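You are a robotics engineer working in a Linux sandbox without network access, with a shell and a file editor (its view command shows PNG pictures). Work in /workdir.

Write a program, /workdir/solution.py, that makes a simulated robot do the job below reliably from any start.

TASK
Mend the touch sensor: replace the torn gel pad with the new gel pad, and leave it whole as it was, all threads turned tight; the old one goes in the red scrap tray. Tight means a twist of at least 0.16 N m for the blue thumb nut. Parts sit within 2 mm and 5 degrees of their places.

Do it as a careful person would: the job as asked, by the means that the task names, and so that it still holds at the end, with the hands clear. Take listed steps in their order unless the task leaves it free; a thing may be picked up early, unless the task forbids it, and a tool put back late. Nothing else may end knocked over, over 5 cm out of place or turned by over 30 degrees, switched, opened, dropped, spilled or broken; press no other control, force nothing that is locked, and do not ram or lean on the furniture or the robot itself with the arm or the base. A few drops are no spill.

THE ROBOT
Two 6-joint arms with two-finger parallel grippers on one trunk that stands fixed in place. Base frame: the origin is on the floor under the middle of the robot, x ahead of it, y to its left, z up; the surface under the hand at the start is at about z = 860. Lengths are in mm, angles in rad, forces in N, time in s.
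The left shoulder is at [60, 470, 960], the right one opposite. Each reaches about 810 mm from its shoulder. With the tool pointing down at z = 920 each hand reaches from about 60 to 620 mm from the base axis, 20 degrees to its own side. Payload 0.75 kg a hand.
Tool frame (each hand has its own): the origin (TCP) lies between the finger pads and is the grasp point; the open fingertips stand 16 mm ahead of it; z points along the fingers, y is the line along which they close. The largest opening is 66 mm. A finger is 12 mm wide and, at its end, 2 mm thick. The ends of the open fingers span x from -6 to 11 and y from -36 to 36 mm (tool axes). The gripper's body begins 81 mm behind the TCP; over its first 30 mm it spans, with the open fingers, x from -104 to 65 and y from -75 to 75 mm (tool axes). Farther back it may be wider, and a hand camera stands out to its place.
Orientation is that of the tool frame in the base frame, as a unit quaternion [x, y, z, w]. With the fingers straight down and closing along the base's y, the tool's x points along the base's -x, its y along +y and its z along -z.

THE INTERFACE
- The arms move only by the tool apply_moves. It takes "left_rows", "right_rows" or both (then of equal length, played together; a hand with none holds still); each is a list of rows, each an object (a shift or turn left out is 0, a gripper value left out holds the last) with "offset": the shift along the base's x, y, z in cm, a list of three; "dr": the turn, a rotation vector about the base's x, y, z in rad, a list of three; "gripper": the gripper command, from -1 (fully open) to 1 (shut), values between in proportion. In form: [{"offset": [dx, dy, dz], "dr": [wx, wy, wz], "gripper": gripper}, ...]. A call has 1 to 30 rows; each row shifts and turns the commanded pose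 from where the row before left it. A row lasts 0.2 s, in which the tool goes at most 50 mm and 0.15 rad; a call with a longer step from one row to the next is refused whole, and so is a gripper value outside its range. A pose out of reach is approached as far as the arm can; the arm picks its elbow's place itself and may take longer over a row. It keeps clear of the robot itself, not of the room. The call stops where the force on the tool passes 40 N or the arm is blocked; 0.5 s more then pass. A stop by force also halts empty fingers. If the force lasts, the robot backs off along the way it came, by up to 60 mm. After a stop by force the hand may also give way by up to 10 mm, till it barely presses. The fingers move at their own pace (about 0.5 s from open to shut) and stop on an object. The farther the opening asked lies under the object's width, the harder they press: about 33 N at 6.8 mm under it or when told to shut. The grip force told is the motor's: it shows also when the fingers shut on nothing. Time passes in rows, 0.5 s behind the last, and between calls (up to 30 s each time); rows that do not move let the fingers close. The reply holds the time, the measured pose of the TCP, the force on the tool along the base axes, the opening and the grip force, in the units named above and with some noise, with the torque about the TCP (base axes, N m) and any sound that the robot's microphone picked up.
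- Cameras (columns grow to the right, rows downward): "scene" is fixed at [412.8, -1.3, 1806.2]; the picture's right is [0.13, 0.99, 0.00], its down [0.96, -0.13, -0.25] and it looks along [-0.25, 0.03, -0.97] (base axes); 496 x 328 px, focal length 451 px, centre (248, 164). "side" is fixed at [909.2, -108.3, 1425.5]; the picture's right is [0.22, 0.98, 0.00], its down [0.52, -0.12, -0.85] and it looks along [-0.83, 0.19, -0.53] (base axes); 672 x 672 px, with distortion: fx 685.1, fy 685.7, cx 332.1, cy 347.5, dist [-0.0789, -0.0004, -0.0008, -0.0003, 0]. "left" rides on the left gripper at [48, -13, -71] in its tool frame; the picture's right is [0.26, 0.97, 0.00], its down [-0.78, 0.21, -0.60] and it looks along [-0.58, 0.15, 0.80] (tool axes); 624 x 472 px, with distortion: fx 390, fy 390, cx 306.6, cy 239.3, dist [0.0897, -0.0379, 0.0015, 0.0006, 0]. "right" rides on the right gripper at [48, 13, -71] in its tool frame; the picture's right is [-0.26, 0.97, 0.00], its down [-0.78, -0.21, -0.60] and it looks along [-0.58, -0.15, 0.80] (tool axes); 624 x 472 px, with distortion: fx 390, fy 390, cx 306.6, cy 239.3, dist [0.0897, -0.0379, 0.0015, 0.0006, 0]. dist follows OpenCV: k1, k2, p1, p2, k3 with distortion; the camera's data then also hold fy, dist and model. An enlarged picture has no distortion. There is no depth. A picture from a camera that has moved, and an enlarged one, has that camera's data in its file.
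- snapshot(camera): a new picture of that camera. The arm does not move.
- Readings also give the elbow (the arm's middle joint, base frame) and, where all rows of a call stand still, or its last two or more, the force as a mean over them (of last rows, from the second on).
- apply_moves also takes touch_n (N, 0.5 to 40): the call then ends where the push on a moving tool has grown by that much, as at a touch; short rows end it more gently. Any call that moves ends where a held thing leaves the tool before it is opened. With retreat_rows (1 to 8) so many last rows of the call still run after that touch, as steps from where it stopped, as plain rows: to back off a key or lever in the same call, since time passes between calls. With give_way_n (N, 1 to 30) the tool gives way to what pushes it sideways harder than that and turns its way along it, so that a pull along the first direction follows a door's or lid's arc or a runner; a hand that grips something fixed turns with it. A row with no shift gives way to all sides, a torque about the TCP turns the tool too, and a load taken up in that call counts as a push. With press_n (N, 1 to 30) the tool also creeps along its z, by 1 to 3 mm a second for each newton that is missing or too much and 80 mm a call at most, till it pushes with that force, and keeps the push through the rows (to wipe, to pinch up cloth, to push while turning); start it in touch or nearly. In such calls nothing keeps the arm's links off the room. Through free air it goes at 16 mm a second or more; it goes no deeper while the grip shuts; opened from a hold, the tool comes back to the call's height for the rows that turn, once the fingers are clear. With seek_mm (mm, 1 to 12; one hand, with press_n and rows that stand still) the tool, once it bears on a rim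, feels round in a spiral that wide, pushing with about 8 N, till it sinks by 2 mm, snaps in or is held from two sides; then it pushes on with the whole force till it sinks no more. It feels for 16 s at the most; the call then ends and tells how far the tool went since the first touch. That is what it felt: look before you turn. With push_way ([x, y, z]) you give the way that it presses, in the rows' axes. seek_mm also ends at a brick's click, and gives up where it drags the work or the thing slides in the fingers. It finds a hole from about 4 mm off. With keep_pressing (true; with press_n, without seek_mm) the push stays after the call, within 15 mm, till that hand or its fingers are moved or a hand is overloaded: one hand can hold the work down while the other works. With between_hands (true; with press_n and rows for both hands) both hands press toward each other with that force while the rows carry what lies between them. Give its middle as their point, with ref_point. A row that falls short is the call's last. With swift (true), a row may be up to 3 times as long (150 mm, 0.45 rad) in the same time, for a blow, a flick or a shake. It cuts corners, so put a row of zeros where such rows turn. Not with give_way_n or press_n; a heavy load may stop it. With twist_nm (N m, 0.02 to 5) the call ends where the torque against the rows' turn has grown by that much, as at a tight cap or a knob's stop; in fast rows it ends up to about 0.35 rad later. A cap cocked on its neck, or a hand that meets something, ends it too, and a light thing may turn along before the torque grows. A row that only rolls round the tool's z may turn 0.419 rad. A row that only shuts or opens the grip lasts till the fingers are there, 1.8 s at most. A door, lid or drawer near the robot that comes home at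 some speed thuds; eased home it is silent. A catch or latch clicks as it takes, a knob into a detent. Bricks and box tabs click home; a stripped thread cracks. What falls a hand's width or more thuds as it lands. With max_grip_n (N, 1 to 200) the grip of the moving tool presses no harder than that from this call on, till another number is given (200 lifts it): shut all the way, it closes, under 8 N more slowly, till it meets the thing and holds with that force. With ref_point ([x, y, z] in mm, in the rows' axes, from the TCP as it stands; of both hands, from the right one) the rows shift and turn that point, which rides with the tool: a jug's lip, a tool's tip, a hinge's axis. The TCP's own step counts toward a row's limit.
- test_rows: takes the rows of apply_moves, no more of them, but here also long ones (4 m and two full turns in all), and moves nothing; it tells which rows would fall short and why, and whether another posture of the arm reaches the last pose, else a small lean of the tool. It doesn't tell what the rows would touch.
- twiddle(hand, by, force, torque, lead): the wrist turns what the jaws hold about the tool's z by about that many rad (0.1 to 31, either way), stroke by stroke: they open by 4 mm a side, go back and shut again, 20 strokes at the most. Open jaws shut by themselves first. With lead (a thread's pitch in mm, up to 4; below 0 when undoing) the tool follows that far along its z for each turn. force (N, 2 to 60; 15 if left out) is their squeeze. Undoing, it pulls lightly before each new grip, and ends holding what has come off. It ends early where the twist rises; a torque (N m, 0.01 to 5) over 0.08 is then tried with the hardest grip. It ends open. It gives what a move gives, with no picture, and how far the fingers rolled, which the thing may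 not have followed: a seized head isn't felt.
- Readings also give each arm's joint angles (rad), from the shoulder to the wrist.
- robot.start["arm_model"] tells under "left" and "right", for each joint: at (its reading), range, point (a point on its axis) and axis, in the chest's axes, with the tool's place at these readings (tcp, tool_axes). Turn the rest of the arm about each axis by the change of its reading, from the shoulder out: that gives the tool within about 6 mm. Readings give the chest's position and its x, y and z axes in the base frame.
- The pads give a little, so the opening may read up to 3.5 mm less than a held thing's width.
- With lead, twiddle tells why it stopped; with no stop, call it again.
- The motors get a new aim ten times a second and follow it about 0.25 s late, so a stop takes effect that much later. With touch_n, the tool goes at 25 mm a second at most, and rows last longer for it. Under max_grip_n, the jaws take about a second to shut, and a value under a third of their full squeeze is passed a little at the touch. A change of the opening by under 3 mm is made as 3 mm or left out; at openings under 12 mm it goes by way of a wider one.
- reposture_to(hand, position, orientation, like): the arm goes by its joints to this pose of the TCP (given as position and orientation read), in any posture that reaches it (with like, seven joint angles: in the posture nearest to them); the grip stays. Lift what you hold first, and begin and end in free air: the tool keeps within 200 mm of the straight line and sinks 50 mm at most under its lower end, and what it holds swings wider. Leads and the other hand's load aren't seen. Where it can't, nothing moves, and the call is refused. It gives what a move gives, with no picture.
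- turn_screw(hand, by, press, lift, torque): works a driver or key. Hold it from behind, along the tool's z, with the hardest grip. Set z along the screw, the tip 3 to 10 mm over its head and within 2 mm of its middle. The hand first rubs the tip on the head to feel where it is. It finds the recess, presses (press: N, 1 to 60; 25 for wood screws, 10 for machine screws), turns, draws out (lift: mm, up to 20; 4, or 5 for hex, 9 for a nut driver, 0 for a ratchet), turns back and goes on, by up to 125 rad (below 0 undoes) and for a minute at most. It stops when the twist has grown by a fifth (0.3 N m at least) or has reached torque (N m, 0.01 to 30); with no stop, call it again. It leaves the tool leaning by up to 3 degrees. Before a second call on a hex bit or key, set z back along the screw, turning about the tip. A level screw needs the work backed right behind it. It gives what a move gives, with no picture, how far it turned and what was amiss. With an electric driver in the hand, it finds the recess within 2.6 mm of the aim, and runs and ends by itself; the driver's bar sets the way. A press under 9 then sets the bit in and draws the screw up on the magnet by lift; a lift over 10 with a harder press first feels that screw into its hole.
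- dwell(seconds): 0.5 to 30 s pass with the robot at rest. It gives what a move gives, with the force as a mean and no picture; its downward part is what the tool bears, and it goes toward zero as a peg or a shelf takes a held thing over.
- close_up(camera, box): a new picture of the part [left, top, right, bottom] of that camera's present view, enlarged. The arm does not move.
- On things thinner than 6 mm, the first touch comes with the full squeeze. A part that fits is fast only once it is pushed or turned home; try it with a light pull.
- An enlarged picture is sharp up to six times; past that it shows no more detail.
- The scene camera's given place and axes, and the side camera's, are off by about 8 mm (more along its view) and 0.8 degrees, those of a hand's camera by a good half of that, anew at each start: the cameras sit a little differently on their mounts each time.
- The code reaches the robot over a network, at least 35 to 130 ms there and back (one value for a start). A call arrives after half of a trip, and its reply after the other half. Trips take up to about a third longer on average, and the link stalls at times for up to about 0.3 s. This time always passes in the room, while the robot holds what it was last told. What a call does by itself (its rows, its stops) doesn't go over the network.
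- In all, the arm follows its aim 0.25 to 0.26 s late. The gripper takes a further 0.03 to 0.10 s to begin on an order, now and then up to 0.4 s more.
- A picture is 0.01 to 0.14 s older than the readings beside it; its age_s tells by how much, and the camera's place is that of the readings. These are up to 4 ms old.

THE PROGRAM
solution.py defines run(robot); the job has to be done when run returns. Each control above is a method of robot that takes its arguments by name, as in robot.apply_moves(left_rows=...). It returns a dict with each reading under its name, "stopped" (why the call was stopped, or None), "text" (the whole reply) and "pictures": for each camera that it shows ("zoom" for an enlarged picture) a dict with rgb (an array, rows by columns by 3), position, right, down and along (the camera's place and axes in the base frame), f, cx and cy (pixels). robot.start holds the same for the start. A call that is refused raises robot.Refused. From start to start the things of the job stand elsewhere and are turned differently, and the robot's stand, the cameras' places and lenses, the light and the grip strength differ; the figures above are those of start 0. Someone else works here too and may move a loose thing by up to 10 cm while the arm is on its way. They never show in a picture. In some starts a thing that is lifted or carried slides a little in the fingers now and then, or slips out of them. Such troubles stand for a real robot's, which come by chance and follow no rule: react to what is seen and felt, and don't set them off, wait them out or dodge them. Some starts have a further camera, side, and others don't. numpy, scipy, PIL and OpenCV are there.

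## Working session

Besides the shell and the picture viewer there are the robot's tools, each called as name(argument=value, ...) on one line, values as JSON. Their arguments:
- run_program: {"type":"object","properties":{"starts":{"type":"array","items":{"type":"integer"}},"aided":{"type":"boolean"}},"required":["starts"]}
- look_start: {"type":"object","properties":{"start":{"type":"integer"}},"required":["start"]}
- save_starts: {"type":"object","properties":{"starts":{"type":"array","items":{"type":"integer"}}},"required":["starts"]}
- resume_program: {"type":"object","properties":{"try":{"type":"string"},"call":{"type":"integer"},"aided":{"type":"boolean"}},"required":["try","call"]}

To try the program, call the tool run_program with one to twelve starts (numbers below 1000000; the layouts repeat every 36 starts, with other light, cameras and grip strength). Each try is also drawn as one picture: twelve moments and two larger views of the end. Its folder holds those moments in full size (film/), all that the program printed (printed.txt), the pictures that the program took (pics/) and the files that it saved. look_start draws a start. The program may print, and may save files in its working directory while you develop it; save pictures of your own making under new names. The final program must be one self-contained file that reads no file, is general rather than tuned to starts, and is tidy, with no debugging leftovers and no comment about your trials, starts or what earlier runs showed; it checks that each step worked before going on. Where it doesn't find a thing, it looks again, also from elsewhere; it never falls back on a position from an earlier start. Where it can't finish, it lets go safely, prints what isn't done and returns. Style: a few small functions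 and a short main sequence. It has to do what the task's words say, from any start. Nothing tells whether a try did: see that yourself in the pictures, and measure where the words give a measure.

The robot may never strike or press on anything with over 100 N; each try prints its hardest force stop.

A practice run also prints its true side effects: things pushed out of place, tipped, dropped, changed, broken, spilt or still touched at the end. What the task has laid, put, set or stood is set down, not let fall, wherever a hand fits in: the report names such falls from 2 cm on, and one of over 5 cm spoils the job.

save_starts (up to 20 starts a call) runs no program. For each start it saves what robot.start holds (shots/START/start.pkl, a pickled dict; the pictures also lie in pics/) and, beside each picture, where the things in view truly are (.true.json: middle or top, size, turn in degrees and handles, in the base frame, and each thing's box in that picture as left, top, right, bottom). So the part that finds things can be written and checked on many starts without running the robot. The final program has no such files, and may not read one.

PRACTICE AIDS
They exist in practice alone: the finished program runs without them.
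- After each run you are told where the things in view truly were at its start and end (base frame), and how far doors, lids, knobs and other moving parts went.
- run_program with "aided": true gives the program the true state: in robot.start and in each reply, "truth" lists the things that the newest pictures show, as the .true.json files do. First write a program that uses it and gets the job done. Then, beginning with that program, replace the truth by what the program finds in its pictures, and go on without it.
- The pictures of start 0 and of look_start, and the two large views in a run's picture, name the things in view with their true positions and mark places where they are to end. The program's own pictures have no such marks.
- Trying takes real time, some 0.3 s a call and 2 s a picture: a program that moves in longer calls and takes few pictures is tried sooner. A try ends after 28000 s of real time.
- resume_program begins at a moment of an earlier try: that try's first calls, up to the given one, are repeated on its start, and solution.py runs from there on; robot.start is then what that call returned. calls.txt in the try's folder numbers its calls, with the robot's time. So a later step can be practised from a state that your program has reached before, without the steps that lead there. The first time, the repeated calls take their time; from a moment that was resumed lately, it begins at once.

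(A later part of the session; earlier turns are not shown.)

```bash
cd /workdir && cat src/e_job.py
```

```text
# ---------------------------------------------------------------- picking and placing

def choose(options, cost_of, trouble_of):
    """The option whose cost and trouble add up to the least; the trouble is worked out only where it can matter."""
    costs, least, best = [cost_of(option) for option in options], np.inf, None
    for i in np.argsort(costs):
        if costs[i] < least and (total := costs[i] + trouble_of(options[i])) < least:
            least, best = total, options[i]
    if best is None:
        raise Mishap("there is no room")
    return best


def grasp(hand, thing, yaw, pitch):
    """The tool's pose on a thing, turned about the thing's upright and pitched about the line between the fingers."""
    height = (thing.shape[0].bottom + thing.shape[0].top) / 2 if pitch else thing.hold
    pivot = thing.place @ level((0, 0, height), yaw)
    T = hand.leaning(pivot @ pose(rotation=turn([0, pitch, 0])) @ tool_at(pose(), -3 if pitch else 0), pivot)
    lowest = apply(T, grid([-2, 9], np.multiply([-0.5, 0.5], dict(thing.grips)[yaw]), [TIP]))[:, 2].min()
    return raised(T, max(0, corners(thing.shape, thing.place)[:, 2].min() + 2 - lowest))


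def choose_grasp(bench, hand, thing):
    """Yaw, pitch and width of a clear grasp that is as square as can be; after misses, the choice is varied."""
    def cost(option):
        yaw, pitch, width = option
        T, whim = grasp(hand, thing, yaw, pitch), np.sin(99 * (yaw + pitch + 1) * thing.misses) * min(thing.misses, 5)
        lean = np.pi - tilt_of(T)
        askew = lean if thing is bench.old and not thing.fitted else abs(pitch) + (pitch != 0)
        awkward = abs(hand.wind(T)) / 3 + 100 * (lean > LEAN + 0.05 or abs(hand.wind(T)) > ROLL)
        return 3 * askew + awkward + (width - thing.grips[0][1]) / 6 + whim

    def trouble(option):
        hull = apply(grasp(hand, thing, *option[:2]), hand_hull(option[2] + 13))
        return bench.crowding(hull, bench.sensor if thing.fitted else thing)

    pitches = np.arange(-24, 24) * np.pi / 24 if thing.seat and not thing.fitted else [0]
    return choose([(yaw, pitch, width) for yaw, width in thing.grips for pitch in pitches], cost, trouble)


def reach_round(bench, hand, thing):
    """Bring the open fingers down on both sides of a thing."""
    whole = bench.sensor if thing.fitted else thing
    hand.jaws(66)
    bench.look_over(hand, whole, thing.misses // 2 % 2)
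    yaw, pitch, width = choose_grasp(bench, hand, thing)
    hand.jaws(width + (22 if thing is bench.sensor else 13))

    def hover():
        T = grasp(hand, thing, yaw, pitch)
        return raised(T, corners(bench.shape(thing), thing.place)[:, 2].max() + 14 + TIP - T[2, 3])

    thing.misses += 1
    for _ in range(2):
        hand.travel(hover())
        bench.sight(hand, whole)
        if apart(hand.pose, hover()) < 6:
            break
    hand.glide(grasp(hand, thing, yaw, pitch))
    hand.shift([0, 0, 2])
    hand.shut_on(thing)
    thing.misses = 0


def take(bench, hand, thing):
    if hand.held is not thing:
        reach_round(bench, hand, thing)
        hand.held, hand.grip, thing.fitted, thing.laid = thing, inv(hand.pose) @ thing.place, False, False
        hand.shift([0, 0, 35], 5)
        if not hand.feels(thing):
            raise Mishap(f"the {thing.name} slipped")


def open_up(hand):
    """Open the fingers a little, back them off, and open them wide."""
    hand.jaws(hand.opening + 13, max_grip_n=200)
    hand.shift(-35 * hand.pose[:3, 2], 8)
    hand.jaws(66)


def let_go(hand):
    thing, hand.held = hand.held, None
    thing.place, thing.laid = hand.pose @ hand.grip, True
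    open_up(hand)


def carrying(hand, position, wind):
    """The tool's pose that sets the held thing down at a position: upright if the tool can lean so far, else on a face."""
    T = hand.upright(position, wind)
    axis, tilt = np.cross((T @ hand.grip)[:3, 2], [0, 0, 1]), tilt_of(T @ hand.grip)
    swing = np.clip(tilt - np.pi / 2 * np.ceil((tilt - LEAN - 0.3) / (np.pi / 2)), -LEAN, LEAN)
    T = shifted(T, np.r_[0, 0, 0, swing * axis / (norm(axis) + 1e-9)])
    T = hand.leaning(shifted(T, position - (T @ hand.grip)[:3, 3]), pose(position))
    return raised(T, position[2] - corners(hand.held.shape, T @ hand.grip)[:, 2].min())


def load(hand, T):
    """Points on the hand and on what it holds, with the tool at T."""
    return np.vstack([apply(T, hand_hull(hand.opening + 13)), corners(hand.held.shape, T @ hand.grip)])


def set_down(bench, hand, T):
    thing, slack = hand.held, 12 + 8 * len(bench.blocked)  # blocked time and again, it hangs lower than is known
    hand.travel(raised(T, slack + 6))
    hand.glide(raised(T, slack + 2), 3)
    if hand.touch_down(T) > slack:
        bench.blocked.append(T @ hand.grip)
        raise Mishap(f"something is in the way of the {thing.name}")
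    let_go(hand)
    thing.lost = thing.lost or tilt_of(thing.place) > 0.3
    bench.sight(hand, thing, bench.WIDE)


def park(bench, hand, taker):
    """Set the held thing down on clear table, where the taker reaches it with ease."""
    def cost(option):
        T, wind = pose(option[0]), option[1]
        stretch = max(taker.distance(T), 430) + 5 * max(taker.distance(T), 550) + 3 * max(hand.distance(T), 580)
        return stretch / 100 + apart(T, bench.sensor.place) / 300 + abs(wind) / 5

    def trouble(option):
        """It has to come down on a face, with as much room on the far side for taking it up again."""
        T = carrying(hand, *option)
        near = load(hand, T)
        far = (near - option[0]) * [-1, -1, 1] + option[0]
        return bench.crowding(np.vstack([near, far])) + 5 * np.sin(2 * tilt_of(T @ hand.grip)) ** 2

    spots = [spot for spot in grid(np.arange(220, 600, 15), np.arange(-690, 691, 15), [TABLE - 2])
             if 250 < hand.distance(pose(spot)) < FAR + 30 and taker.distance(pose(spot)) < FAR
             and bench.crowding(spot[None], margin=42) < 0.01 and all(apart(pose(spot), T) > 45 for T in bench.blocked)]
    option = choose([(spot, wind) for spot in spots for wind in WINDS], cost, trouble)
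    set_down(bench, hand, carrying(hand, *option))


def held_squarely(hand):
    (pitch, cant, _), slide = hand.grip[:3, 2], hand.grip[:3, 3] - [0, 0, hand.held.hold + TIP]
    return (hand.grip[2, 2] < 0 and abs(pitch) < 0.09 and abs(cant) < (0.16 if hand.held.shape is PAD else 0.09)
            and norm(slide[:2]) < (3.5 if hand.held.shape is NUT else 6) and abs(slide[2]) < 4.5)


def fetch(bench, hand, part, squarely=True):
    """Get a part into this hand; it is set down and taken anew as often as its place or the way it lies asks."""
    for _ in range(6):
        giver = bench.hand_for(part, hand)
        take(bench, giver, part)
        if giver is hand and (not squarely or held_squarely(hand)):
            return
        park(bench, giver, hand)
    raise Mishap(f"the {part.name} is not to be had squarely")


def stow(bench, part):
    """See that a part stands upright on the table."""
    for _ in range(6):
        hand = bench.hand_for(part, bench.hand)
        if hand.held is not part and tilt_of(part.place) < 0.1 and part.place[2, 3] < TABLE + 10 and not bench.in_tray(part):
            return
        take(bench, hand, part)
        park(bench, hand, bench.hand)
    raise Mishap(f"the {part.name} does not stand on the table")


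def offer(bench, part, entry):
    """Bring a part over the rim that it has to pass, `entry` above its rest; gives the tool's pose at that rest."""
    hand = bench.hand
    fetch(bench, hand, part)
    bench.look_over(hand, bench.sensor)
    if not held_squarely(hand):
        raise Mishap(f"the {part.name} has slid in the fingers")

    def seated(yaw):
        return bench.sensor.place @ level(part.rest, yaw) @ inv(hand.grip)

    if part in bench.nuts:
        yaws = yaw_of(pose(rotation=DOWN) @ hand.grip) + np.array([-np.pi / 2, np.pi / 2])
        yaw = max(yaws, key=lambda yaw: (hand.wind(seated(yaw)) + 3.6) % (2 * np.pi))
    else:
        yaw = min((0, np.pi), key=lambda yaw: abs(hand.wind(seated(yaw))) + yaw / 2)
    peek = -32 * np.sign(hand.told_mount[1, 3]) * (part is bench.bezel)  # right under the bezel, little is to be seen
    hand.travel(raised(seated(yaw), entry + 28) @ pose((0, peek, 0)))
    for scope, gap in ((bench.NEAR, 13), (bench.FINE, 4)):
        bench.sight(hand, bench.sensor, scope)
        hand.shift(step_to(seated(yaw), hand.pose) * [0, 0, 0, 0, 0, 1])
        goal = shifted(hand.pose, apply(bench.sensor.place, part.rest) - (hand.pose @ hand.grip)[:3, 3])
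        hand.glide(raised(goal, entry + gap), 0.6)
    return goal


def fit(bench, part, entry):
    """Put a pad or the bezel in its place on the sensor, feeling for the way in where it lands on a rim."""
    hand = bench.hand
    if part.fitted:
        bench.look_over(hand, bench.sensor)
    else:
        goal = offer(bench, part, entry)
        before, gap = np.inf, hand.touch_down(goal)
        while 3 < gap < before - 2:
            hand.feel_in()
            before, gap = gap, hand.touch_down(goal)
        if gap > 4:
            raise Mishap(f"the {part.name} does not go in")
        let_go(hand)
        part.fitted = True
    bench.check_seat(part)


# ---------------------------------------------------------------- the nuts

def grip_nut(bench, nut, roll):
    """Take a new grip on a fitted nut, with the wrist at this roll; the aim leans against the sensor's creep."""
    hand, hover = bench.hand, nut.place[2, 3] + TIP + 24
    hand.jaws(35)
    hand.back_off(hover)
    hand.roll(roll)
    hand.move(hand.upright(np.r_[nut.place[:2, 3], min(hand.pose[2, 3], hover + 15)], roll))
    bench.sight(hand, bench.sensor)
    creep = (nut.place[:3, 3] - apply(bench.home, nut.rest)) * [1, 1, 0]
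    hand.glide(shifted(tool_at(nut.place, nut.hold), -(creep / 4).clip(-2, 2)))
    nut.lost = True  # till the fingers find it
    hand.shut_on(nut)
    nut.lost = False


def stroke(hand, nut, roll, **options):
    """Turn the gripped nut with the wrist, and tell whether its twist ended that."""
    before = hand.wound
    try:
        return hand.roll(roll, **options)
    finally:
        nut.turns += (hand.wound - before) / (2 * np.pi)


def lift_off(bench, nut):
    """Lift an undone nut a little, and put it back if the sensor comes along."""
    hand, start = bench.hand, bench.hand.pose
    hand.held, hand.grip, nut.fitted = nut, inv(tool_at(pose(), nut.hold)), False
    hand.back_off(start[2, 3] + 9)
    T, match = bench.measure(bench.see_held(hand), bench.sensor, bench.NEAR)
    if match < MATCH or apply(T - bench.sensor.place, nut.seat)[2] > 4:
        hand.touch_down(start)
        hand.held, nut.fitted = None, True
        raise Mishap("the nut is still on its thread")


def undo(bench, nut):
    if nut.fitted:
        pull_near(bench)
        nut.turns = min(nut.turns, THREAD)
        while nut.turns < THREAD + 0.3:
            grip_nut(bench, nut, -ROLL)
            stroke(bench.hand, nut, ROLL)
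        lift_off(bench, nut)
    stow(bench, nut)


def start_nut(bench, nut):
    """Set a nut on its stud and turn it; the weakest grip then slides off it if it has caught the thread."""
    hand = bench.hand
    if nut.fitted:
        return
    nut.turns = THREAD
    hand.touch_down(offer(bench, nut, 1))
    hand.feel_in()
    with suppress(Mishap):
        stroke(hand, nut, -2.85, swing=0.2, step=(0, 0, -5))
    hand.shut_on(nut, 2)
    with suppress(Mishap):
        hand.back_off(hand.pose[2, 3] + 17)
    if hand.feels(nut):
        hand.shut_on(nut)
        raise Mishap("the nut has not caught the thread")
    let_go(hand)
    nut.fitted = True
    bench.check_seat(nut)


def run_down(bench):
    """Screw the nuts down by turns, so that the bezel stays level; one that jams is started anew."""
    while (nut := max(bench.nuts, key=lambda nut: nut.turns)).turns > 0.1:
        grip_nut(bench, nut, ROLL)
        if stroke(bench.hand, nut, max(-ROLL, ROLL - 2 * np.pi * nut.turns), twist_nm=SNUG):
            if nut.turns > 2:
                undo(bench, nut)
                raise Mishap("the nut has jammed on its thread")
            nut.turns = 0


def tighten(bench, nut, twist):
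    """Turn a nut on in small steps till the wrist reads this twist; the fingers may slip round it a little short of that."""
    hand = bench.hand
    for _ in range(4):
        grip_nut(bench, nut, 1.3)
        felt = [0.0]
        while felt[-1] < twist and hand.wound > -1.3 and len(felt) < 45:
            stroke(hand, nut, hand.wound - np.clip(twist - felt[-1], 0.06, 0.2), rest=2)
            if hand.opening < 18.8:  # the nut is working its way out of the fingers
                break
            felt.append(hand.reading("wrist_torque")[2])
        if max(felt) > 0.8 * twist:
            return
    raise Mishap("the nut does not come tight")


def screw_on(bench):
    for nut in bench.nuts:
        start_nut(bench, nut)
    pull_near(bench)
    run_down(bench)
    for nut in bench.nuts:
        tighten(bench, nut, SNUG)
    for nut in bench.nuts:
        tighten(bench, nut, TIGHT)
        open_up(bench.hand)
        bench.check_seat(nut)


# ---------------------------------------------------------------- the job

def slide_sensor(bench, step):
    """Slide the sensor over the table by its housing."""
    hand = bench.hand
    reach_round(bench, hand, bench.sensor)
    start, told, gone = hand.pose, np.zeros(3), np.zeros(3)
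    for _ in range(4):
        if norm(step - gone) > 8:
            hand.shift(step - gone, 8)
            told, gone = told + step - gone, (hand.pose - start)[:3, 3] * [1, 1, 0]
    hand.shift(gone - told, 8)
    hand.jaws(66)
    bench.pulled = bench.pulled + gone
    bench.put(bench.sensor, shifted(bench.sensor.place, gone))
    hand.rise()


def clearest(bench, steps, cost_of):
    """The best of these steps for the sensor, by its cost and by what lies in the way."""
    def trouble(step):
        swept = [apply(shifted(bench.sensor.place, part * step), foot) for part in (0.5, 0.75, 1)]
        return bench.crowding(np.vstack(swept), bench.sensor)

    foot = np.vstack([np.c_[box(125, 85) * k, np.full(4, 10)] for k in grid([0, 0.5, 1], [0, 0.5, 1])])
    return choose(steps, cost_of, trouble)


def far_stud(hand, T):
    return max(hand.distance(T @ level((x, 0, 0))) for x in STUDS)


def begin(bench):
    """Find the things, and choose the hand for the work."""
    bench.survey()
    guess = bench.sensor.place
    bench.hand = min(bench.hands, key=lambda hand: far_stud(hand, guess))
    bench.look_over(bench.hand, bench.sensor)
    if apart(bench.sensor.place, guess) < 30:
        bench.realign((bench.sensor.place - guess)[:3, 3] * [1, 1, 0])
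    for view in bench.hand.look_round():
        bench.map_room(view)


def pull_near(bench):
    """Pull the sensor toward the working hand if that can't stand upright over both nuts."""
    hand, sensor = bench.hand, bench.sensor
    bench.look_over(hand, sensor)
    if far_stud(hand, sensor.place) > 538:
        steps = [step for step in spread(180, 6) if far_stud(hand, shifted(sensor.place, step)) < 515]
        slide_sensor(bench, clearest(bench, steps, lambda step: norm(step) / 50))
        bench.look_over(hand, sensor)
    bench.home = sensor.place


def push_back(bench):
    if norm(bench.pulled) > 25:
        steps = [-part * bench.pulled for part in (0.8, 0.6, 0.4, 0.2)]
        slide_sensor(bench, clearest(bench, steps, lambda step: -norm(step) / 20))


def scrap(bench):
    """Lay the torn pad in the tray; if it has fallen in, it is taken up and laid down properly."""
    tray, pad = bench.tray, bench.old
    if pad in bench.standing() and bench.in_tray(pad) and (pad.laid or pad.misses > 5):
        return
    hand = bench.hand_for(tray, bench.hand)
    if pad.fitted:
        take(bench, bench.hand, pad)
    fetch(bench, hand, pad, squarely=False)
    bench.look_over(hand, tray)
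    floor = tray.place[:3, 3] + [0, 0, 4]
    wind = choose(WINDS, abs, lambda wind: bench.crowding(load(hand, carrying(hand, floor, wind)), tray))
    set_down(bench, hand, carrying(hand, floor, wind))
    if not bench.in_tray(pad):
        raise Mishap("the torn pad is not in the tray")


def recover(bench):
    """After a mishap: note what has left the fingers, get clear, and find what is lost."""
    for hand in bench.hands:
        hand.reply = bench.robot.dwell(seconds=0.5)
        if hand.held and not hand.feels(hand.held):
            hand.held.place, hand.held.lost, hand.held = level((*hand.pose[:2, 3], TABLE)), True, None
        if not hand.held and hand.opening < 64:
            open_up(hand)
        hand.rise()
        if hand.held and hand.held.lost:
            park(bench, hand, bench.hand)
    for thing in bench.things:
        if thing.lost:
            thing.fitted = False
            bench.hunt(thing)


def attempt(bench, step, *things):
    for count in range(14):
        try:
            if count:
                recover(bench)
            step(bench, *things)
            return True
        except (Mishap, bench.robot.Refused) as trouble:
            print("Trouble:", trouble)
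    return False


def retire(bench):
    """Set down whatever is still held, and take the hands away."""
    for thing in bench.things:
        thing.lost = False
    for hand in bench.hands:
        if hand.held:
            park(bench, hand, hand)
        elif hand.opening < 64:
            open_up(hand)
        hand.aside()


def plan(bench):
    first, second = bench.nuts
    return [("find the things", begin),
            ("undo the first nut", undo, first),
            ("undo the second nut", undo, second),
            ("take the bezel off", stow, bench.bezel),
            ("put the torn pad in the tray", scrap),
            ("fit the new pad", fit, bench.new, 5.6),
            ("put the bezel on", fit, bench.bezel, 15),
            ("screw the nuts on tight", screw_on),
            ("put the sensor back", push_back)]


def run(robot):
    bench = Bench(robot)
    steps = plan(bench)
    while steps and attempt(bench, *steps[0][1:]):
        steps.pop(0)
    attempt(bench, retire)
    print("Not done: " + "; ".join(step[0] for step in steps) if steps else "The sensor is mended.")
```

```bash
cd /workdir && cat src/d_bench.py
```

```text
# ---------------------------------------------------------------- the things on the table

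class Thing:
    """`face` is the colours, size and height of the face that it is known by; the fingertips go `hold` above its foot."""

    def __init__(self, name, shape, face, hold=0.0, widths=(), seat=None, fitted=False):
        self.name, self.shape, self.face, self.hold, self.seat, self.fitted = name, shape, face, hold, seat, fitted
        self.grips = [(np.pi * (k / len(widths) + half), width) for k, width in enumerate(widths) for half in (0, 1)]
        self.place, self.lost, self.laid, self.turns, self.misses = None, False, False, 0.0, 0

    @property
    def rest(self):
        """Where it lies on the sensor; a nut stands higher by the turns that it is undone."""
        return np.add(self.seat, [0, 0, PITCH * np.clip(self.turns, 0, THREAD)])


class Bench:
    """What is known of the things and of the free room between them."""
    CELL, CELLS = 4.0, (160, 400)
    # Where round its last place a thing is sought, how much its pose may give, the edges' spans, and the fits tried.
    WIDE = spread(27, 3), [15, 15, 15, 0.06, 0.06, 0.08], (12, 8, 5, 3, 2), 9
    NEAR = spread(12, 1.5), [4, 4, 4, 0.012, 0.012, 0.06], (5, 3, 2), 9
    FLAT = spread(9, 1.5), [4, 4, 1, 0.012, 0.012, 0.06], (5, 3, 2), 9
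    FINE = spread(3, 1.5), [1, 1, 0.15, 0.001, 0.001, 0.003], (4, 3, 2), 75

    def __init__(self, robot):
        self.robot, self.hands = robot, [Hand(robot, "left"), Hand(robot, "right")]
        self.sensor = Thing("sensor", BODY, ([GREY], (123, 83), 18), 28, [44])
        self.tray = Thing("tray", TRAY, ([RED], (110, 85), 20))
        self.bezel = Thing("bezel", BEZEL, ([GREEN], (110, 44), 7), 2.5, [44], (0, 0, 66), True)
        self.nuts = [Thing("nut", NUT, ([BLUE], (23, 23), 11), 5, [22] * 6, (x, 0, 74), True) for x in STUDS]
        self.old = Thing("torn pad", PAD, ([GREY], (38, 32), 16), 10.5, [30, 36], (0, 0, 50), True)
        self.new = Thing("new pad", PAD, ([PALE_BLUE, GREY], (38, 32), 16), 10.5, [30, 36], (0, 0, 50))
        self.things = [self.sensor, self.tray, self.bezel, *self.nuts, self.old, self.new]
        self.hand, self.home, self.blocked = None, None, []
        self.clutter, self.room = np.full(self.CELLS, np.nan), None
        self.corner, self.scene_error, self.pulled = np.array([100.0, -800.0]), np.zeros(3), np.zeros(3)

    def standing(self):
        return [thing for thing in self.things if not thing.fitted and all(hand.held is not thing for hand in self.hands)]

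    def shape(self, thing):
        fitted = [part for part in self.things if part.fitted and thing is self.sensor]
        return thing.shape + [prism.moved(*part.rest) for part in fitted for prism in part.shape]

    def in_tray(self, part):
        return np.all(abs(corners(part.shape, inv(self.tray.place) @ part.place)).max(0) < [58, 46, 50])

    def hand_for(self, thing, favourite):
        """The hand that holds a thing, else the favourite if it gets there, else the nearer one."""
        return min(self.hands, key=lambda hand: (hand.held is not thing, hand is not favourite
                                                 or hand.distance(thing.place) > FAR, hand.distance(thing.place)))

    def put(self, thing, T):
        """Note a thing's place; the sensor and its parts move as one, and each of two like ends keeps its name."""
        if tilt_of(T) < 0.1:
            T = level(T[:3, 3], yaw_of(T))
        if thing.place is not None and T[:3, 0] @ thing.place[:3, 0] < 0:
            T = T @ level(yaw=np.pi)
        if thing.lost and thing in self.nuts:
            *aside, height = (inv(self.sensor.place) @ T)[:3, 3] - thing.seat
            thing.fitted = norm(aside) < 6 and abs(height - 3) < 8 and tilt_of(T) < 0.2
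            thing.turns = np.clip(thing.turns, height / PITCH - 1, height / PITCH + 1)
        thing.place, thing.lost = T, False
        for part in self.things:
            if part.fitted and self.sensor.place is not None:
                part.place = self.sensor.place @ level(part.rest)

    def spot(self, view, thing, strict=True):
        """Patches of the thing's colour where no like thing is known to be."""
        colours, size, z = (*self.bezel.face[:2], 73) if thing is self.sensor and self.bezel.fitted else thing.face
        likes = [other for other in self.things
                 if other.shape is thing.shape and other is not thing and other.place is not None and not other.lost]
        for other in likes:
            view.cover(other.shape, other.place, 5)
        patches = view.patches(colours, size, TABLE + z, strict)
        return [T for T in patches if all(apart(T, other.place) > 18 for other in likes)
                and (thing.place is None or apart(T, thing.place) < 400)
                and not (GREY in colours and self.clutter[self.cells(T[:3, 3])] > 0.4)][:3]

    def scene(self):
        for hand in self.hands:
            hand.aside()
        picture = self.robot.snapshot(camera="scene")["pictures"]["scene"]
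        return View(picture, shifted(camera_place(picture), self.scene_error))

    def survey(self):
        """Find the things from above, or else from the hands, and map the clear wood round them."""
        for count, view in enumerate(chain([self.scene()], *(hand.look_round() for hand in self.hands))):
            for thing in self.standing():
                for T in self.spot(view, thing)[:1] if thing.place is None else []:
                    self.put(thing, raised(T, TABLE - T[2, 3]))
            if count == 0:
                self.map_room(view)
            missing = [thing.name for thing in self.standing() if thing.place is None]
            if not missing:
                return
        raise Mishap(f"the {missing[0]} is not to be seen")

    def cells(self, points):
        return tuple(((points[..., :2] - self.corner) / self.CELL).astype(int).clip(0, np.subtract(self.CELLS, 1)).T)

    def map_room(self, view):
        """Add what a view shows to the map of the clutter; what no view has shown is no room either."""
        x, y = (self.corner[k] + self.CELL * np.arange(self.CELLS[k]) for k in (0, 1))
        pixels = view.project(grid(x, y, [TABLE])).reshape(len(y), len(x), 2).swapaxes(0, 1)
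        fresh = np.isnan(self.clutter) & (cv2.erode(view.read(view.free, pixels, cv2.BORDER_CONSTANT), np.ones((5, 5))) > 0)
        for thing in self.standing():
            if thing.place is not None:
                view.free &= 1 - cv2.dilate(view.region(corners(self.shape(thing), thing.place)), np.ones((13, 13)))
        top = view.read(cv2.medianBlur(balanced(view.rgb), 5), pixels)
        rough = cv2.morphologyEx(np.log(top[..., 1] + np.float32(15)), cv2.MORPH_GRADIENT, np.ones((2, 2))) > 0.12
        taken = (rough | (coloured(top, WOOD) == 0)) * view.read(view.free, pixels)
        self.clutter[fresh] = cv2.blur(taken.astype(np.float32), (7, 7))[fresh]
        self.room = cv2.distanceTransform((self.clutter < 0.3).astype(np.uint8), cv2.DIST_L2, 5) * self.CELL

    def realign(self, step):
        """The hand has found the sensor this far from where the scene camera did: move the rest alike."""
        self.scene_error, self.corner = self.scene_error + step, self.corner + step[:2]
        for thing in self.standing()[1:]:
            thing.place = shifted(thing.place, step)

    def crowding(self, points, spared=None, margin=22.0):
        """How near these points come to other things: nothing from the margin on, and 10 for each touch."""
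        gaps = [np.maximum(self.room[self.cells(points)], points[:, 2] - TABLE - 45).min()]
        for thing in self.standing():
            local = apply(inv(thing.place), points)
            if thing is not spared and norm(local, axis=1).min() < 100 + margin:
                gaps += [prism.clearance(local) for prism in self.shape(thing) if prism.solid]
        return 10 * np.sum((1 - np.minimum(gaps, margin) / margin) ** 3)

    def see_held(self, hand):
        """A new picture from the hand, in which what it holds is measured and then left out."""
        view = hand.view()
        if hand.held:
            slides = grid(np.arange(-9, 9.1, 1.5), [-1.5, 0, 1.5], np.arange(-6, 6.1, 3)) @ view.tool[:3, :3].T
            starts = [view.tool @ pose(hand.grip[:3, 3], turn([0, pitch, 0]) @ hand.grip[:3, :3]) for pitch in (0, -0.2, 0.2)]
            if hand.held in self.nuts:  # from afar, a nut looks much the same either way up
                starts.append(starts[0] @ pose((0, 0, 13), DOWN))
            T, match = view.locate(hand.held.shape, starts, slides, np.repeat([5, 0.03], 3), keep=12)
            if match < MATCH:
                hand.held.lost = True
                raise Mishap(f"the {hand.held.name} is not seen in the fingers")
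            hand.grip = inv(view.tool) @ T
            view.cover(hand.held.shape, T)
        return view

    def measure(self, view, thing, scope):
        shifts, doubt, *rest = scope
        if thing is self.tray and any(hand.held for hand in self.hands):  # too little of it shows to tell a tilt
            doubt = np.multiply(doubt, [1, 1, 1, 0.05, 0.05, 1])
        starts = [shifted(thing.place, [0, 0, 0, 0, 0, yaw * doubt[5]]) for yaw in (0, -1, 1)]
        return view.locate(self.shape(thing), starts, shifts, doubt, *rest)

    def seek(self, view, thing):
        """Fits wherever the thing's colour shows: on the table; for a part also any way up, and on the sensor."""
        for patch in self.spot(view, thing, strict=not thing.seat):
            yield view.locate(self.shape(thing), lying(thing.shape, patch), spread(12, 3), *self.WIDE[1:])
            for tip in TIPS if thing.shape in (PAD, NUT) else []:
                yield view.locate(thing.shape, lying(thing.shape, patch, tip), *self.FLAT)
            if thing.seat:
                yield view.tumbled(thing.shape, patch[:3, 3], range(6, 95, 11), spread(6, 2))
        if thing.seat:
            T, match = self.measure(view, self.sensor, self.WIDE)
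            if match > MATCH and apart(T, view.tool) < 90:
                yield view.locate(thing.shape, [T @ level(thing.rest)], *self.NEAR)
                if thing.shape is PAD and view.fit([POCKET], T, *self.FINE[1:3])[1] < 0.8:
                    T, match = view.tumbled(PAD, apply(T, [0, 0, 70]), (64, 76), spread(18, 3))
                    yield T, match + 0.1  # something does hide the pocket's rim

    def sight(self, hand, thing, scope=NEAR):
        """Measure a thing's place in a new picture from the hand."""
        def merit(fit):
            T, match = fit
            off_table = np.clip(abs(afloat(thing.shape, T) - 1), 3, 15) if thing.seat else 0
            return match - 0.1 * (tilt_of(T) > 0.1) - apart(T, view.tool) / 1200 - off_table / 50

        view = self.see_held(hand)
        fits = [fit for fit in [self.measure(view, thing, scope)] if fit[1] > (SURE if thing.lost else MATCH)]
        if scope is self.WIDE and (thing.lost or thing.misses or not fits or fits[0][1] < SURE):
            fits += [fit for fit in self.seek(view, thing) if fit[1] > SURE]
        if not fits:
            thing.lost = thing.lost or scope is self.WIDE
            raise Mishap(f"the {thing.name} is not where it was")
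        T, _ = max(fits, key=merit)
        self.put(thing, T if thing.seat else hand.straighten(view, T))
        return view

    def check_seat(self, part):
        """Give a part up for lost if its outline fits clearly better away from its seat."""
        view = self.sight(self.hand, self.sensor)
        _, seated = view.fit(part.shape, part.place, [0.3, 0.3, 0.15, 0.003, 0.003, 0.01], (3, 2))
        T, free = view.locate(part.shape, [part.place], grid([-1, 1], [-1, 1], np.arange(0, 16, 1.5)), np.repeat([3, 0.05], 3))
        if free < MATCH or (free > seated + 0.15 and norm(step_to(T, part.place)[:3]) > (4 if part in self.nuts else 2)):
            part.place, part.lost = T, True
            raise Mishap(f"the {part.name} does not sit in its place")

    def look_over(self, hand, thing, side=0):
        """Look down on a thing from above everything, from its handier side or the other, and follow it if it moved."""
        for other in self.hands:
            if other is not hand:
                other.aside()
        if hand.mount is None and thing.seat:  # only a large thing shows a hand's skew
            self.look_over(hand, min(self.sensor, self.tray, key=lambda large: hand.distance(large.place)))
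        stand_off = pose((25, -35 * np.sign(hand.told_mount[1, 3]) if hand.held else 0, 0))
        for _ in range(3):
            foot = level((*thing.place[:2, 3], TABLE), yaw_of(thing.place))
            looks = [tool_at(foot, 135, yaw) @ stand_off for yaw in (np.pi / 2, -np.pi / 2)]
            look = sorted(looks, key=lambda T: abs(hand.wind(T)))[side]
            hand.travel(hand.leaning(hand.upright(look[:3, 3], np.clip(hand.wind(look), -ROLL, ROLL)), foot))
            self.sight(hand, thing, self.WIDE)
            if apart(foot, thing.place) < 35:
                return
            thing.lost = bool(thing.seat)  # a part seen from afar may be something else

    def hiding_places(self, thing):
        last = thing.place
        yield last
        yield from self.spot(self.scene(), thing, strict=False)
        ring = [shifted(last, [x, y, 0]) for x, y in disc(220)[::3]]
        yield from (T for T in ring if self.room[self.cells(T[:3, 3])] > 15)

    def hunt(self, thing):
        """Look for a lost thing where it last was, where its colour shows from above, and then round about."""
        last = thing.place
        for place in self.hiding_places(thing):
            for side in (0, 1):
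                thing.place = place
                with suppress(Mishap):
                    return self.look_over(self.hand_for(thing, self.hand), thing, side)
                thing.place, thing.lost = last, True
        raise Mishap(f"the {thing.name} is not to be found")
```

```bash
cd /workdir && cat src/a_geometry.py && cat src/b_view.py
```

```text
"""Replace the touch sensor's torn gel pad: open the sensor, scrap the old pad, fit the new one, close it tight."""
from contextlib import suppress
from itertools import chain

import cv2
import numpy as np
from scipy.spatial.transform import Rotation

inv, norm = np.linalg.inv, np.linalg.norm
TABLE = 860.0
TIP = 16.0
DOWN = np.diag([-1.0, 1.0, -1.0])
LEAN, ROLL, FAR = 0.7, 2.52, 650.0
WINDS = 0, -0.8, 0.8, -1.6, 1.6, -2.4, 2.4
PITCH, THREAD, SNUG, TIGHT = 1.0, 6.0, 0.22, 0.32
MATCH, SURE = 0.5, 0.7


class Mishap(Exception):
    """A step did not work out and may be tried again."""


# ---------------------------------------------------------------- geometry

def turn(vector):
    return Rotation.from_rotvec(vector).as_matrix()


def pose(position=(0, 0, 0), rotation=np.eye(3)):
    T = np.eye(4)
    T[:3, :3], T[:3, 3] = rotation, position
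    return T


def level(position=(0, 0, 0), yaw=0.0):
    return pose(position, turn([0, 0, yaw]))


def yaw_of(T):
    return np.arctan2(T[1, 0], T[0, 0])


def tilt_of(T):
    return np.arccos(np.clip(T[2, 2], -1, 1))


def apply(T, points):
    return np.asarray(points, float) @ T[:3, :3].T + T[:3, 3]


def shifted(T, step):
    """T moved by a shift and, if six numbers are given, turned about its own origin."""
    return pose(T[:3, 3] + step[:3], turn(step[3:]) @ T[:3, :3] if len(step) > 3 else T[:3, :3])


def raised(T, height):
    return shifted(T, [0, 0, height])


def step_to(goal, T):
    return np.r_[goal[:3, 3] - T[:3, 3], Rotation.from_matrix(goal[:3, :3] @ T[:3, :3].T).as_rotvec()]


def apart(A, B):
    return norm(A[:2, 3] - B[:2, 3])


def tool_at(T, height, yaw=0.0):
    """The tool pointing down on a frame, with its fingertips this high over the origin."""
    return T @ level((0, 0, height + TIP), yaw) @ pose(rotation=DOWN)


def grid(*axes):
    return np.stack(np.meshgrid(*axes), -1).reshape(-1, len(axes))


def spread(reach, pitch):
    run = np.arange(-reach, reach + 0.01, pitch)
    return grid(run, run, [0.0])


# ---------------------------------------------------------------- shapes

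def box(length, width, radius=0.0):
    angle = np.linspace(0, np.pi / 2, 4 if radius else 1)
    corner = np.c_[length / 2 - radius + radius * np.cos(angle), width / 2 - radius + radius * np.sin(angle)]
    return np.vstack([corner, (corner * [-1, 1])[::-1], -corner, (corner * [1, -1])[::-1]])


def disc(diameter, x=0.0):
    angle = np.arange(24) * np.pi / 12
    return np.c_[x + diameter / 2 * np.cos(angle), diameter / 2 * np.sin(angle)]


class Prism:
    """A convex outline between two heights; `shown` names its top, bottom and upright edges that can be seen."""

    def __init__(self, outline, bottom, top, shown="tbu", solid=True):
        self.outline, self.bottom, self.top, self.shown, self.solid = outline, bottom, top, shown, solid
        sides = np.roll(outline, -1, 0) - outline
        self.run = np.r_[0, np.cumsum(norm(sides, axis=1))]
        self.way = np.c_[sides / norm(sides, axis=1)[:, None], np.zeros(len(sides))]
        self.normal = np.vstack([np.cross(self.way, [0, 0, 1]), [0, 0, 1], [0, 0, -1]])
        self.offset = np.r_[(self.normal[:-2, :2] * outline).sum(1), top, -bottom]
        self.corners = np.vstack([np.c_[outline, np.full(len(outline), z)] for z in (bottom, top)])

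    def moved(self, x, y, z):
        return Prism(self.outline + [x, y], self.bottom + z, self.top + z, self.shown, self.solid)

    def edges(self, eye, gap):
        """Rows of point and direction along the edges that face the eye."""
        facing = (self.normal @ eye > self.offset)[:-2]
        run = np.arange(gap / 2, self.run[-1], gap)
        side = np.searchsorted(self.run, run) - 1
        ring = np.c_[self.corners[side] + self.way[side] * (run - self.run[side])[:, None], self.way[side]]
        rows = [ring[(facing[side] & ("b" in self.shown)) | (eye[2] < self.bottom)]]
        if "t" in self.shown:
            rows.append(ring + [0, 0, self.top - self.bottom, 0, 0, 0])
        if "u" in self.shown:
            for x, y in self.outline[facing != np.roll(facing, 1)]:
                rows += [[x, y, z, 0, 0, 1] for z in np.arange(self.bottom + gap / 2, self.top, gap)]
        return np.vstack(rows)

    def clearance(self, points):
        return (points @ self.normal.T - self.offset).max(1).min()

    def hides(self, eye, points):
        rate = (points - eye) @ self.normal.T + 1e-9
        cut = (self.offset - 0.2 - self.normal @ eye) / rate
        return self.solid & (np.where(rate < 0, cut, 0).max(1) < np.where(rate > 0, cut, 1).min(1).clip(max=1))


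class Finger:
    """One finger's outline in the tool frame, as the hand's camera sees it."""
    solid = True

    def __init__(self, side, opening):
        tip = np.array([[-1.2, 0, TIP], [8.6, 0, TIP], [8.6, 2.07, TIP], [-1.2, 2.07, TIP]])
        root = tip + 45 * np.array([[-0.37, 0.104, -1], [0.204, 0.104, -1], [0.204, 0.438, -1], [-0.37, 0.438, -1]])
        self.corners = (np.vstack([tip, root]) + [0, opening / 2, 0]) * [1, side, 1]

    def edges(self, eye, gap):
        rows = []
        for a, b, part in ((0, 1, 0.9), (0, 4, 0.8), (2, 6, 0.55)):
            length = norm(self.corners[b] - self.corners[a])
            way = (self.corners[b] - self.corners[a]) / length
            rows += [np.r_[self.corners[a] + way * run, way] for run in np.arange(1.2, part * length, gap)]
        return np.array(rows)

    def hides(self, eye, points):
        return np.zeros(len(points), bool)


def corners(shape, T):
    return apply(T, np.vstack([prism.corners for prism in shape]))


def afloat(shape, T):
    return corners(shape, T)[:, 2].min() - TABLE


def lying(shape, place, tip=(0, 0, 0)):
    """Poses in every direction of a shape that lies on the table, tipped over this way, with its middle at a place."""
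    middle = pose((0, 0, -corners(shape, pose())[:, 2].max() / 2))
    poses = [place @ level(yaw=np.pi * k / 20) @ pose(rotation=turn(tip)) @ middle for k in range(40 if any(tip) else 20)]
    return [raised(T, -afloat(shape, T)) for T in poses]


def fingers(opening):
    return [Finger(-1, opening), Finger(1, opening)]


def hand_hull(opening):
    """Points on the outside of the fingers, the camera and the gripper's body, in the tool frame."""
    jaws = [[x, side * (opening / 2 + 2 + 0.44 * h), TIP - h]
            for h in range(0, 91, 15) for x in (-2 - 0.37 * h, 0, 9 + 0.2 * h) for side in (-1, 1)]
    camera = [[x, y, z] for x, z in ((32, -56), (55, -68), (80, -82)) for y in (-36, -12, 12, 36)]
    return np.vstack([jaws, camera, grid(np.linspace(-104, 65, 7), np.linspace(-75, 75, 6), [-81])])


STUDS = -43.0, 43.0
POCKET = Prism(box(37, 31.1), 50, 56.1, "t", False)
BODY = [Prism(box(123.5, 83.3), 0, 17.9, "t"), Prism(box(49.4, 43.7, 1.7), 19.9, 56.1), POCKET,
        *[prism for x in STUDS for prism in (Prism(disc(11, x), 20, 64.8, "tu"), Prism(disc(6, x), 64.8, 80.3, "u"),
                                             Prism(disc(4, x), 80.3, 81.3, "t"))]]
NUT = [Prism(disc(21.8), 4.3, 13), Prism(disc(17), 0, 4.3, ""), Prism(disc(6.4), 0, 13, "t", False)]
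BEZEL = [Prism(box(110.2, 43.9, 12), -0.2, 7.5), Prism(box(27.6, 21.6), 0, 8.1, "t", False),
         *[Prism(disc(7.4, x), 0, 8, "t", False) for x in STUDS]]
PAD = [Prism(box(36.1, 30.1), 1.5, 15.8), Prism(box(25.5, 19.9, 2), 15.8, 25.8, "tu"), Prism(box(33.6, 27.6), 0, 1.5, "b")]
TRAY = [Prism(box(110, 85, 8), 0, 26, "t", False), Prism(box(104, 79, 5), 4, 26, "t", False),
        *[Prism(box(104, 3) + [0, y], 0, 26, "") for y in (-41, 41)],
        *[Prism(box(3, 79) + [x, 0], 0, 26, "") for x in (-53.5, 53.5)]]
TIPS = [(np.pi / 2, 0, 0), (0, np.pi / 2, 0), (0, 2, 0), (np.pi, 0, 0)]  # how a small part comes to rest if it tips over

# Lowest and highest hue, saturation and value; the hue is OpenCV's, plus 20 so that red does not wrap.
GREEN, BLUE, RED = ((80, 100, 35), (115, 255, 255)), ((122, 155, 45), (135, 255, 255)), ((12, 115, 60), (24, 255, 255))
PALE_BLUE, GREY, WOOD = ((120, 55, 60), (134, 175, 255)), ((0, 0, 45), (180, 70, 255)), ((28, 50, 60), (45, 255, 255))


# ---------------------------------------------------------------- seeing

def camera_place(picture):
    axes = np.array([picture["right"], picture["down"], picture["along"]]).T
    return pose(picture["position"], Rotation.from_matrix(axes).as_matrix())


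def balanced(rgb):
    """The picture without its colour cast, judged by its most yellow tenth, which is the table's wood."""
    pixels = rgb[::4, ::4].reshape(-1, 3) + 1.0
    yellow = (pixels[:, :2].min(1) + 30) / (pixels[:, 2] + 30)
    gain = [1.3, 1, 0.65] / np.median(pixels[yellow >= np.quantile(yellow, 0.9)], 0)
    return (rgb * gain / gain[1]).clip(0, 255).astype(np.uint8)


def coloured(rgb, colour):
    hsv = cv2.cvtColor(rgb, cv2.COLOR_RGB2HSV)
    hsv[..., 0] = (hsv[..., 0] + 20) % 180
    return cv2.inRange(hsv, *colour) // 255


class View:
    """A picture, with the pose of the camera that took it."""

    def __init__(self, picture, place):
        self.rgb, self.place = picture["rgb"], place
        self.focal = np.array([picture["f"], picture.get("fy", picture["f"])])
        self.centre = np.array([picture["cx"], picture["cy"]]) - 0.5
        self.distortion = np.array(picture.get("dist", np.zeros(5)), float)
        self.tone = cv2.GaussianBlur(np.log(self.rgb.astype(np.float32) + 15), (0, 0), 0.7)
        self.free = np.ones(self.rgb.shape[:2], np.uint8)

    def project(self, points):
        local = apply(inv(self.place), points)
        x, y = np.moveaxis(local[..., :2] / local[..., 2:].clip(min=5), -1, 0)
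        k1, k2, p1, p2, k3 = self.distortion
        r = np.minimum(x * x + y * y, 1.5)
        gain = 1 + k1 * r + k2 * r ** 2 + k3 * r ** 3
        bent = [x * gain + 2 * p1 * x * y + p2 * (r + 2 * x * x), y * gain + p1 * (r + 2 * y * y) + 2 * p2 * x * y]
        return np.stack(bent, -1) * self.focal + self.centre

    def on_plane(self, pixels, z):
        flat = (np.asarray(pixels, float) - self.centre) / self.focal
        flat = cv2.undistortPoints(flat.reshape(-1, 1, 2), np.eye(3), self.distortion).reshape(-1, 2)
        rays = np.c_[flat, np.ones(len(flat))] @ self.place[:3, :3].T
        return self.place[:3, 3] + rays * (z - self.place[2, 3]) / rays[:, 2:].clip(max=-0.01)

    def read(self, image, pixels, outside=cv2.BORDER_REPLICATE):
        pixels = pixels.astype(np.float32)
        return cv2.remap(image, pixels[..., 0], pixels[..., 1], cv2.INTER_LINEAR, borderMode=outside)

    def region(self, points):
        hull = cv2.convexHull(self.project(points).clip(-9999, 9999).astype(np.int32))
        return cv2.fillConvexPoly(np.zeros_like(self.free), hull, 1)

    def cover(self, shape, T, margin=3):
        """Leave out of later fits what this shape hides; through its holes the view stays free."""
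        hidden = np.zeros_like(self.free)
        for part in shape:
            points = apply(T, part.corners)
            if part.solid:
                hidden |= self.region(points)
            else:
                hidden &= 1 - np.minimum(*map(self.region, np.split(points, 2)))
        self.free &= 1 - cv2.dilate(hidden, np.ones((2 * margin + 1,) * 2))

    def patches(self, colours, size, z, strict):
        """Level poses of the patches of these colours at height z, those of about this size and on wood first."""
        smooth = cv2.medianBlur(balanced(self.rgb), 3)
        masks, wood, found = [coloured(smooth, colour) * self.free for colour in colours], coloured(smooth, WOOD), []
        for contour in sum((cv2.findContours(mask, cv2.RETR_EXTERNAL, cv2.CHAIN_APPROX_NONE)[0] for mask in masks), ()):
            if len(contour) > 12:
                middle, sides, angle = cv2.minAreaRect(self.on_plane(contour[:, 0], z)[:, :2].astype(np.float32))
                T = level((*middle, z), np.radians(angle + 90 * (sides[1] > sides[0])))
                misfit = abs(np.log((np.sort(sides)[::-1] + 1) / size)).max()
                on_wood = self.read(wood, self.project(apply(T, np.c_[disc(size[0] + 45), np.zeros(24)]))[None]).mean()
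                if (misfit < 0.55 and on_wood > 0.3 if strict else misfit < 0.8) and 170 < middle[0] < 640:
                    found.append((misfit - on_wood, T))
        return [T for _, T in sorted(found, key=lambda item: item[0])]

    def outline(self, shape, T, gap):
        """The shape's edge points in its own frame, their pixels, the normals there, and which are in sight."""
        eye = apply(inv(T), self.place[:3, 3])
        rows = np.vstack([part.edges(eye, gap) for part in shape])
        rows = rows[~np.any([part.hides(eye, rows[:, :3]) for part in shape], 0)]
        pixels = self.project(apply(T, rows[:, :3]))
        way = self.project(apply(T, rows[:, :3] + 0.1 * rows[:, 3:])) - pixels
        normals = way[:, ::-1] * [-1, 1] / (norm(way, axis=1)[:, None] + 1e-9)
        return rows[:, :3], pixels, normals, self.read(self.free, pixels[None], cv2.BORDER_CONSTANT)[0] > 0

    def edge_near(self, pixels, normals, span):
        """Offset and strength of the best edge within span pixels along each normal."""
        run = np.arange(-span - 1, span + 1.1, 0.5)
        line, along = pixels[:, None] + normals[:, None] * run[:, None], normals[:, None, ::-1] * [1, -1]
        profile = np.mean([self.read(self.tone, line + k * along) for k in (-1.5, 0, 1.5)], 0)
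        rise = norm(profile[:, 2:] - profile[:, :-2], axis=2)
        before, at, after, run = rise[:, :-2], rise[:, 1:-1], rise[:, 2:], run[2:-2]
        score = (at >= np.maximum(before, after)) * np.minimum(at, 0.12 + 0.2 * at) * np.exp(-0.8 * (run / span) ** 2)
        best = np.arange(len(pixels)), score.argmax(1)
        fine = 0.25 * (before - after)[best] / np.minimum((before - 2 * at + after)[best], -1e-6)
        return run[best[1]] + fine.clip(-0.5, 0.5), at[best] * (score[best] > 0)

    def search(self, shape, starts, shifts, keep):
        """The few shifted starts whose outline lies best on the picture's edges."""
        soft = cv2.GaussianBlur(self.tone, (0, 0), 1.5)
        found = []
        for start in starts:
            points, _, normals, _ = self.outline(shape, start, 3.0)
            pixels = self.project(apply(start, points) + shifts[:, None])
            contrast = norm(self.read(soft, pixels + 3 * normals) - self.read(soft, pixels - 3 * normals), axis=2)
            score = np.where(self.read(self.free, pixels, cv2.BORDER_CONSTANT), contrast.clip(max=0.2), 0.06).mean(1)
            found += [(score[i], shifted(start, shifts[i])) for i in np.argsort(-score)[:max(keep // len(starts), 1)]]
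        return [T for _, T in sorted(found, key=lambda item: -item[0])[:keep]]

    def fit(self, shape, start, doubt, spans):
        """Pull the outline onto the picture's edges; gives the pose and the share of the outline that matches."""
        change, prior = np.zeros(6), np.diag(1 / np.square(doubt))
        for span in spans:
            T = shifted(start, change)
            points, pixels, normals, seen = self.outline(shape, T, 1.2)
            if seen.sum() < 20:
                return T, 0.0
            points, pixels, normals = points[seen], pixels[seen], normals[seen]
            offset, strength = self.edge_near(pixels, normals, span)
            trust = ((strength - 0.03) / 0.08).clip(0, 1)
            slope = np.stack([((self.project(apply(shifted(T, d), points)) - pixels) * normals).sum(1) / d.sum()
                              for d in np.diag([0.01] * 3 + [1e-4] * 3)], 1)
            for width in np.geomspace(span, max(span / 5, 0.6), 6):
                weight = trust / (1 + (offset / width) ** 2) ** 2 / (2 * width) ** 2
                step = np.linalg.solve(slope.T @ (slope * weight[:, None]) + prior,
                                       slope.T @ (weight * offset) - prior @ change)
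                change, offset = change + step, offset - slope @ step
        return shifted(start, change), np.sum((abs(offset) < 1) & (trust > 0.3)) / max(len(points), 50 + 0.1 * len(seen))

    def locate(self, shape, starts, shifts, doubt, spans=(5, 3, 2), keep=9):
        fits = [self.fit(shape, start, doubt, spans) for start in self.search(shape, starts, shifts, keep) + starts[:1]]
        return max(fits, key=lambda fit: fit[1])

    def tumbled(self, shape, middle, heights, around):
        """Locate a shape that may lie any way up, at these heights on the line of sight to its middle or around them."""
        ray = self.place[:3, 3] - middle
        shifts = np.vstack([(TABLE + height - middle[2]) * ray / ray[2] + around for height in heights])
        foot = pose((0, 0, -np.ptp(corners(shape, pose())[:, 2]) / 2))
        starts = [pose(middle, rotation) @ foot for rotation in Rotation.random(1200, random_state=0).as_matrix()
                  if shape is not BEZEL or rotation[2, 2] > 0.4]
        T, match = self.locate(shape, starts, shifts, np.repeat([10, 0.2], 3), (10, 7, 5, 3, 2, 2), 60)
        return T, match * min(self.outline(shape, T, 3)[3].mean() / 0.7, 1)
```

```bash
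cd /workdir && cat build.sh && cat sg.sh lg.sh && ls dev runs | tail -60 && cat dev/edit.py
```

```text
#!/bin/bash
# build.sh final | build.sh [RESUME] [STOP] [extra file]
cd /workdir
if [ "$1" = final ]; then cat src/*.py > solution.py; else
{ cat src/*.py; echo; echo "RESUME, STOP, EXTRA = ${1:-None}, ${2:-None}, lambda bench: None"; cat dev/harness.py; [ -n "$3" ] && cat $3; } > solution.py; fi
python3 -m py_compile solution.py && wc -l solution.py
#!/bin/bash
# sg.sh RUN [FROM TO] -> compact sights, steps and troubles without the nut strokes
./lg.sh $1 | grep -v grip_nut | awk -v a=${2:-0} -v b=${3:-9999} '/^SIGHT/{n=substr($2,1,3)+0} /^===/{n=$NF+0} n>=a&&n<=b' | sed -E 's/ skew \[([^]]*)\]/ sk[\1]/; s/  +/ /g; s/\[ /[/g; s/^SIGHT //; s/ -?0\. ?\]/]/; s/look_over/look/; s/reach_round/rr/g' | cut -c1-175
#!/bin/bash
# lg.sh RUN  -> sights and steps ; lg.sh RUN A B -> all lines of calls A..B
f=$(ls -d /workdir/runs/$1*/ | head -1)log.txt
if [ -z "$2" ]; then grep -E "^(SIGHT|===|!!)" $f | sed -E 's/ tilt -?0.0 -?0.0\]/]/; s/<[a-z_]+ m/ m/' | cut -c1-200
else awk -v a=$2 -v b=$3 '/^  [0-9]/{n=$1} /^SIGHT/{n=substr($2,1,3)+0} n>=a&&n<=b' $f | sed -E 's/ r\[0. 0. 0.\] //; s/ tilt -?0.0 -?0.0\]/]/; s/ d\[0 0 0\]//; s/<[a-z_]+ (d\[|\{|->)/ \1/; s/  +/ /g; s/stopped in row/row/; s/\((left|right) hand\): //' | cut -c1-${4:-190}; fi
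026_start100
026_start106
026_start73
026_start74
026_start77
026_start79
026_start84
026_start86
026_start91
026_start92
026_start96
026_start99
027_start73
027_start86
027_start96
027_start99
028_start117
028_start118
028_start119
028_start121
028_start123
028_start124
028_start125
028_start126
028_start130
028_start131
028_start133
028_start137
033_start124
033_start134
033_start140
033_start141
033_start143
033_start144
033_start146
033_start147
033_start150
033_start152
034_start124
034_start140
034_start141
034_start144
034_start146
034_start150
034_start152
034_start158
035_start124
036_start144
037_start180
037_start182
037_start183
037_start184
037_start185
037_start186
037_start187
037_start188
037_start192
037_start199
037_start200
037_start201
def edit(p,*pairs):
    p='/workdir/src/'+p; s=open(p).read()
    for a,b in pairs:
        assert s.count(a)==1,(p,a,s.count(a)); s=s.replace(a,b)
    open(p,'w').write(s)
def between(p,a,b,new):
    p='/workdir/src/'+p; s=open(p).read(); i=s.index(a); j=s.index(b,i+1) if b else len(s)
    open(p,'w').write(s[:i]+new+s[j:])

def span(p,a,b):
    s=open('/workdir/src/'+p).read(); i=s.index(a); return s[i:s.index(b,i+1)]
```

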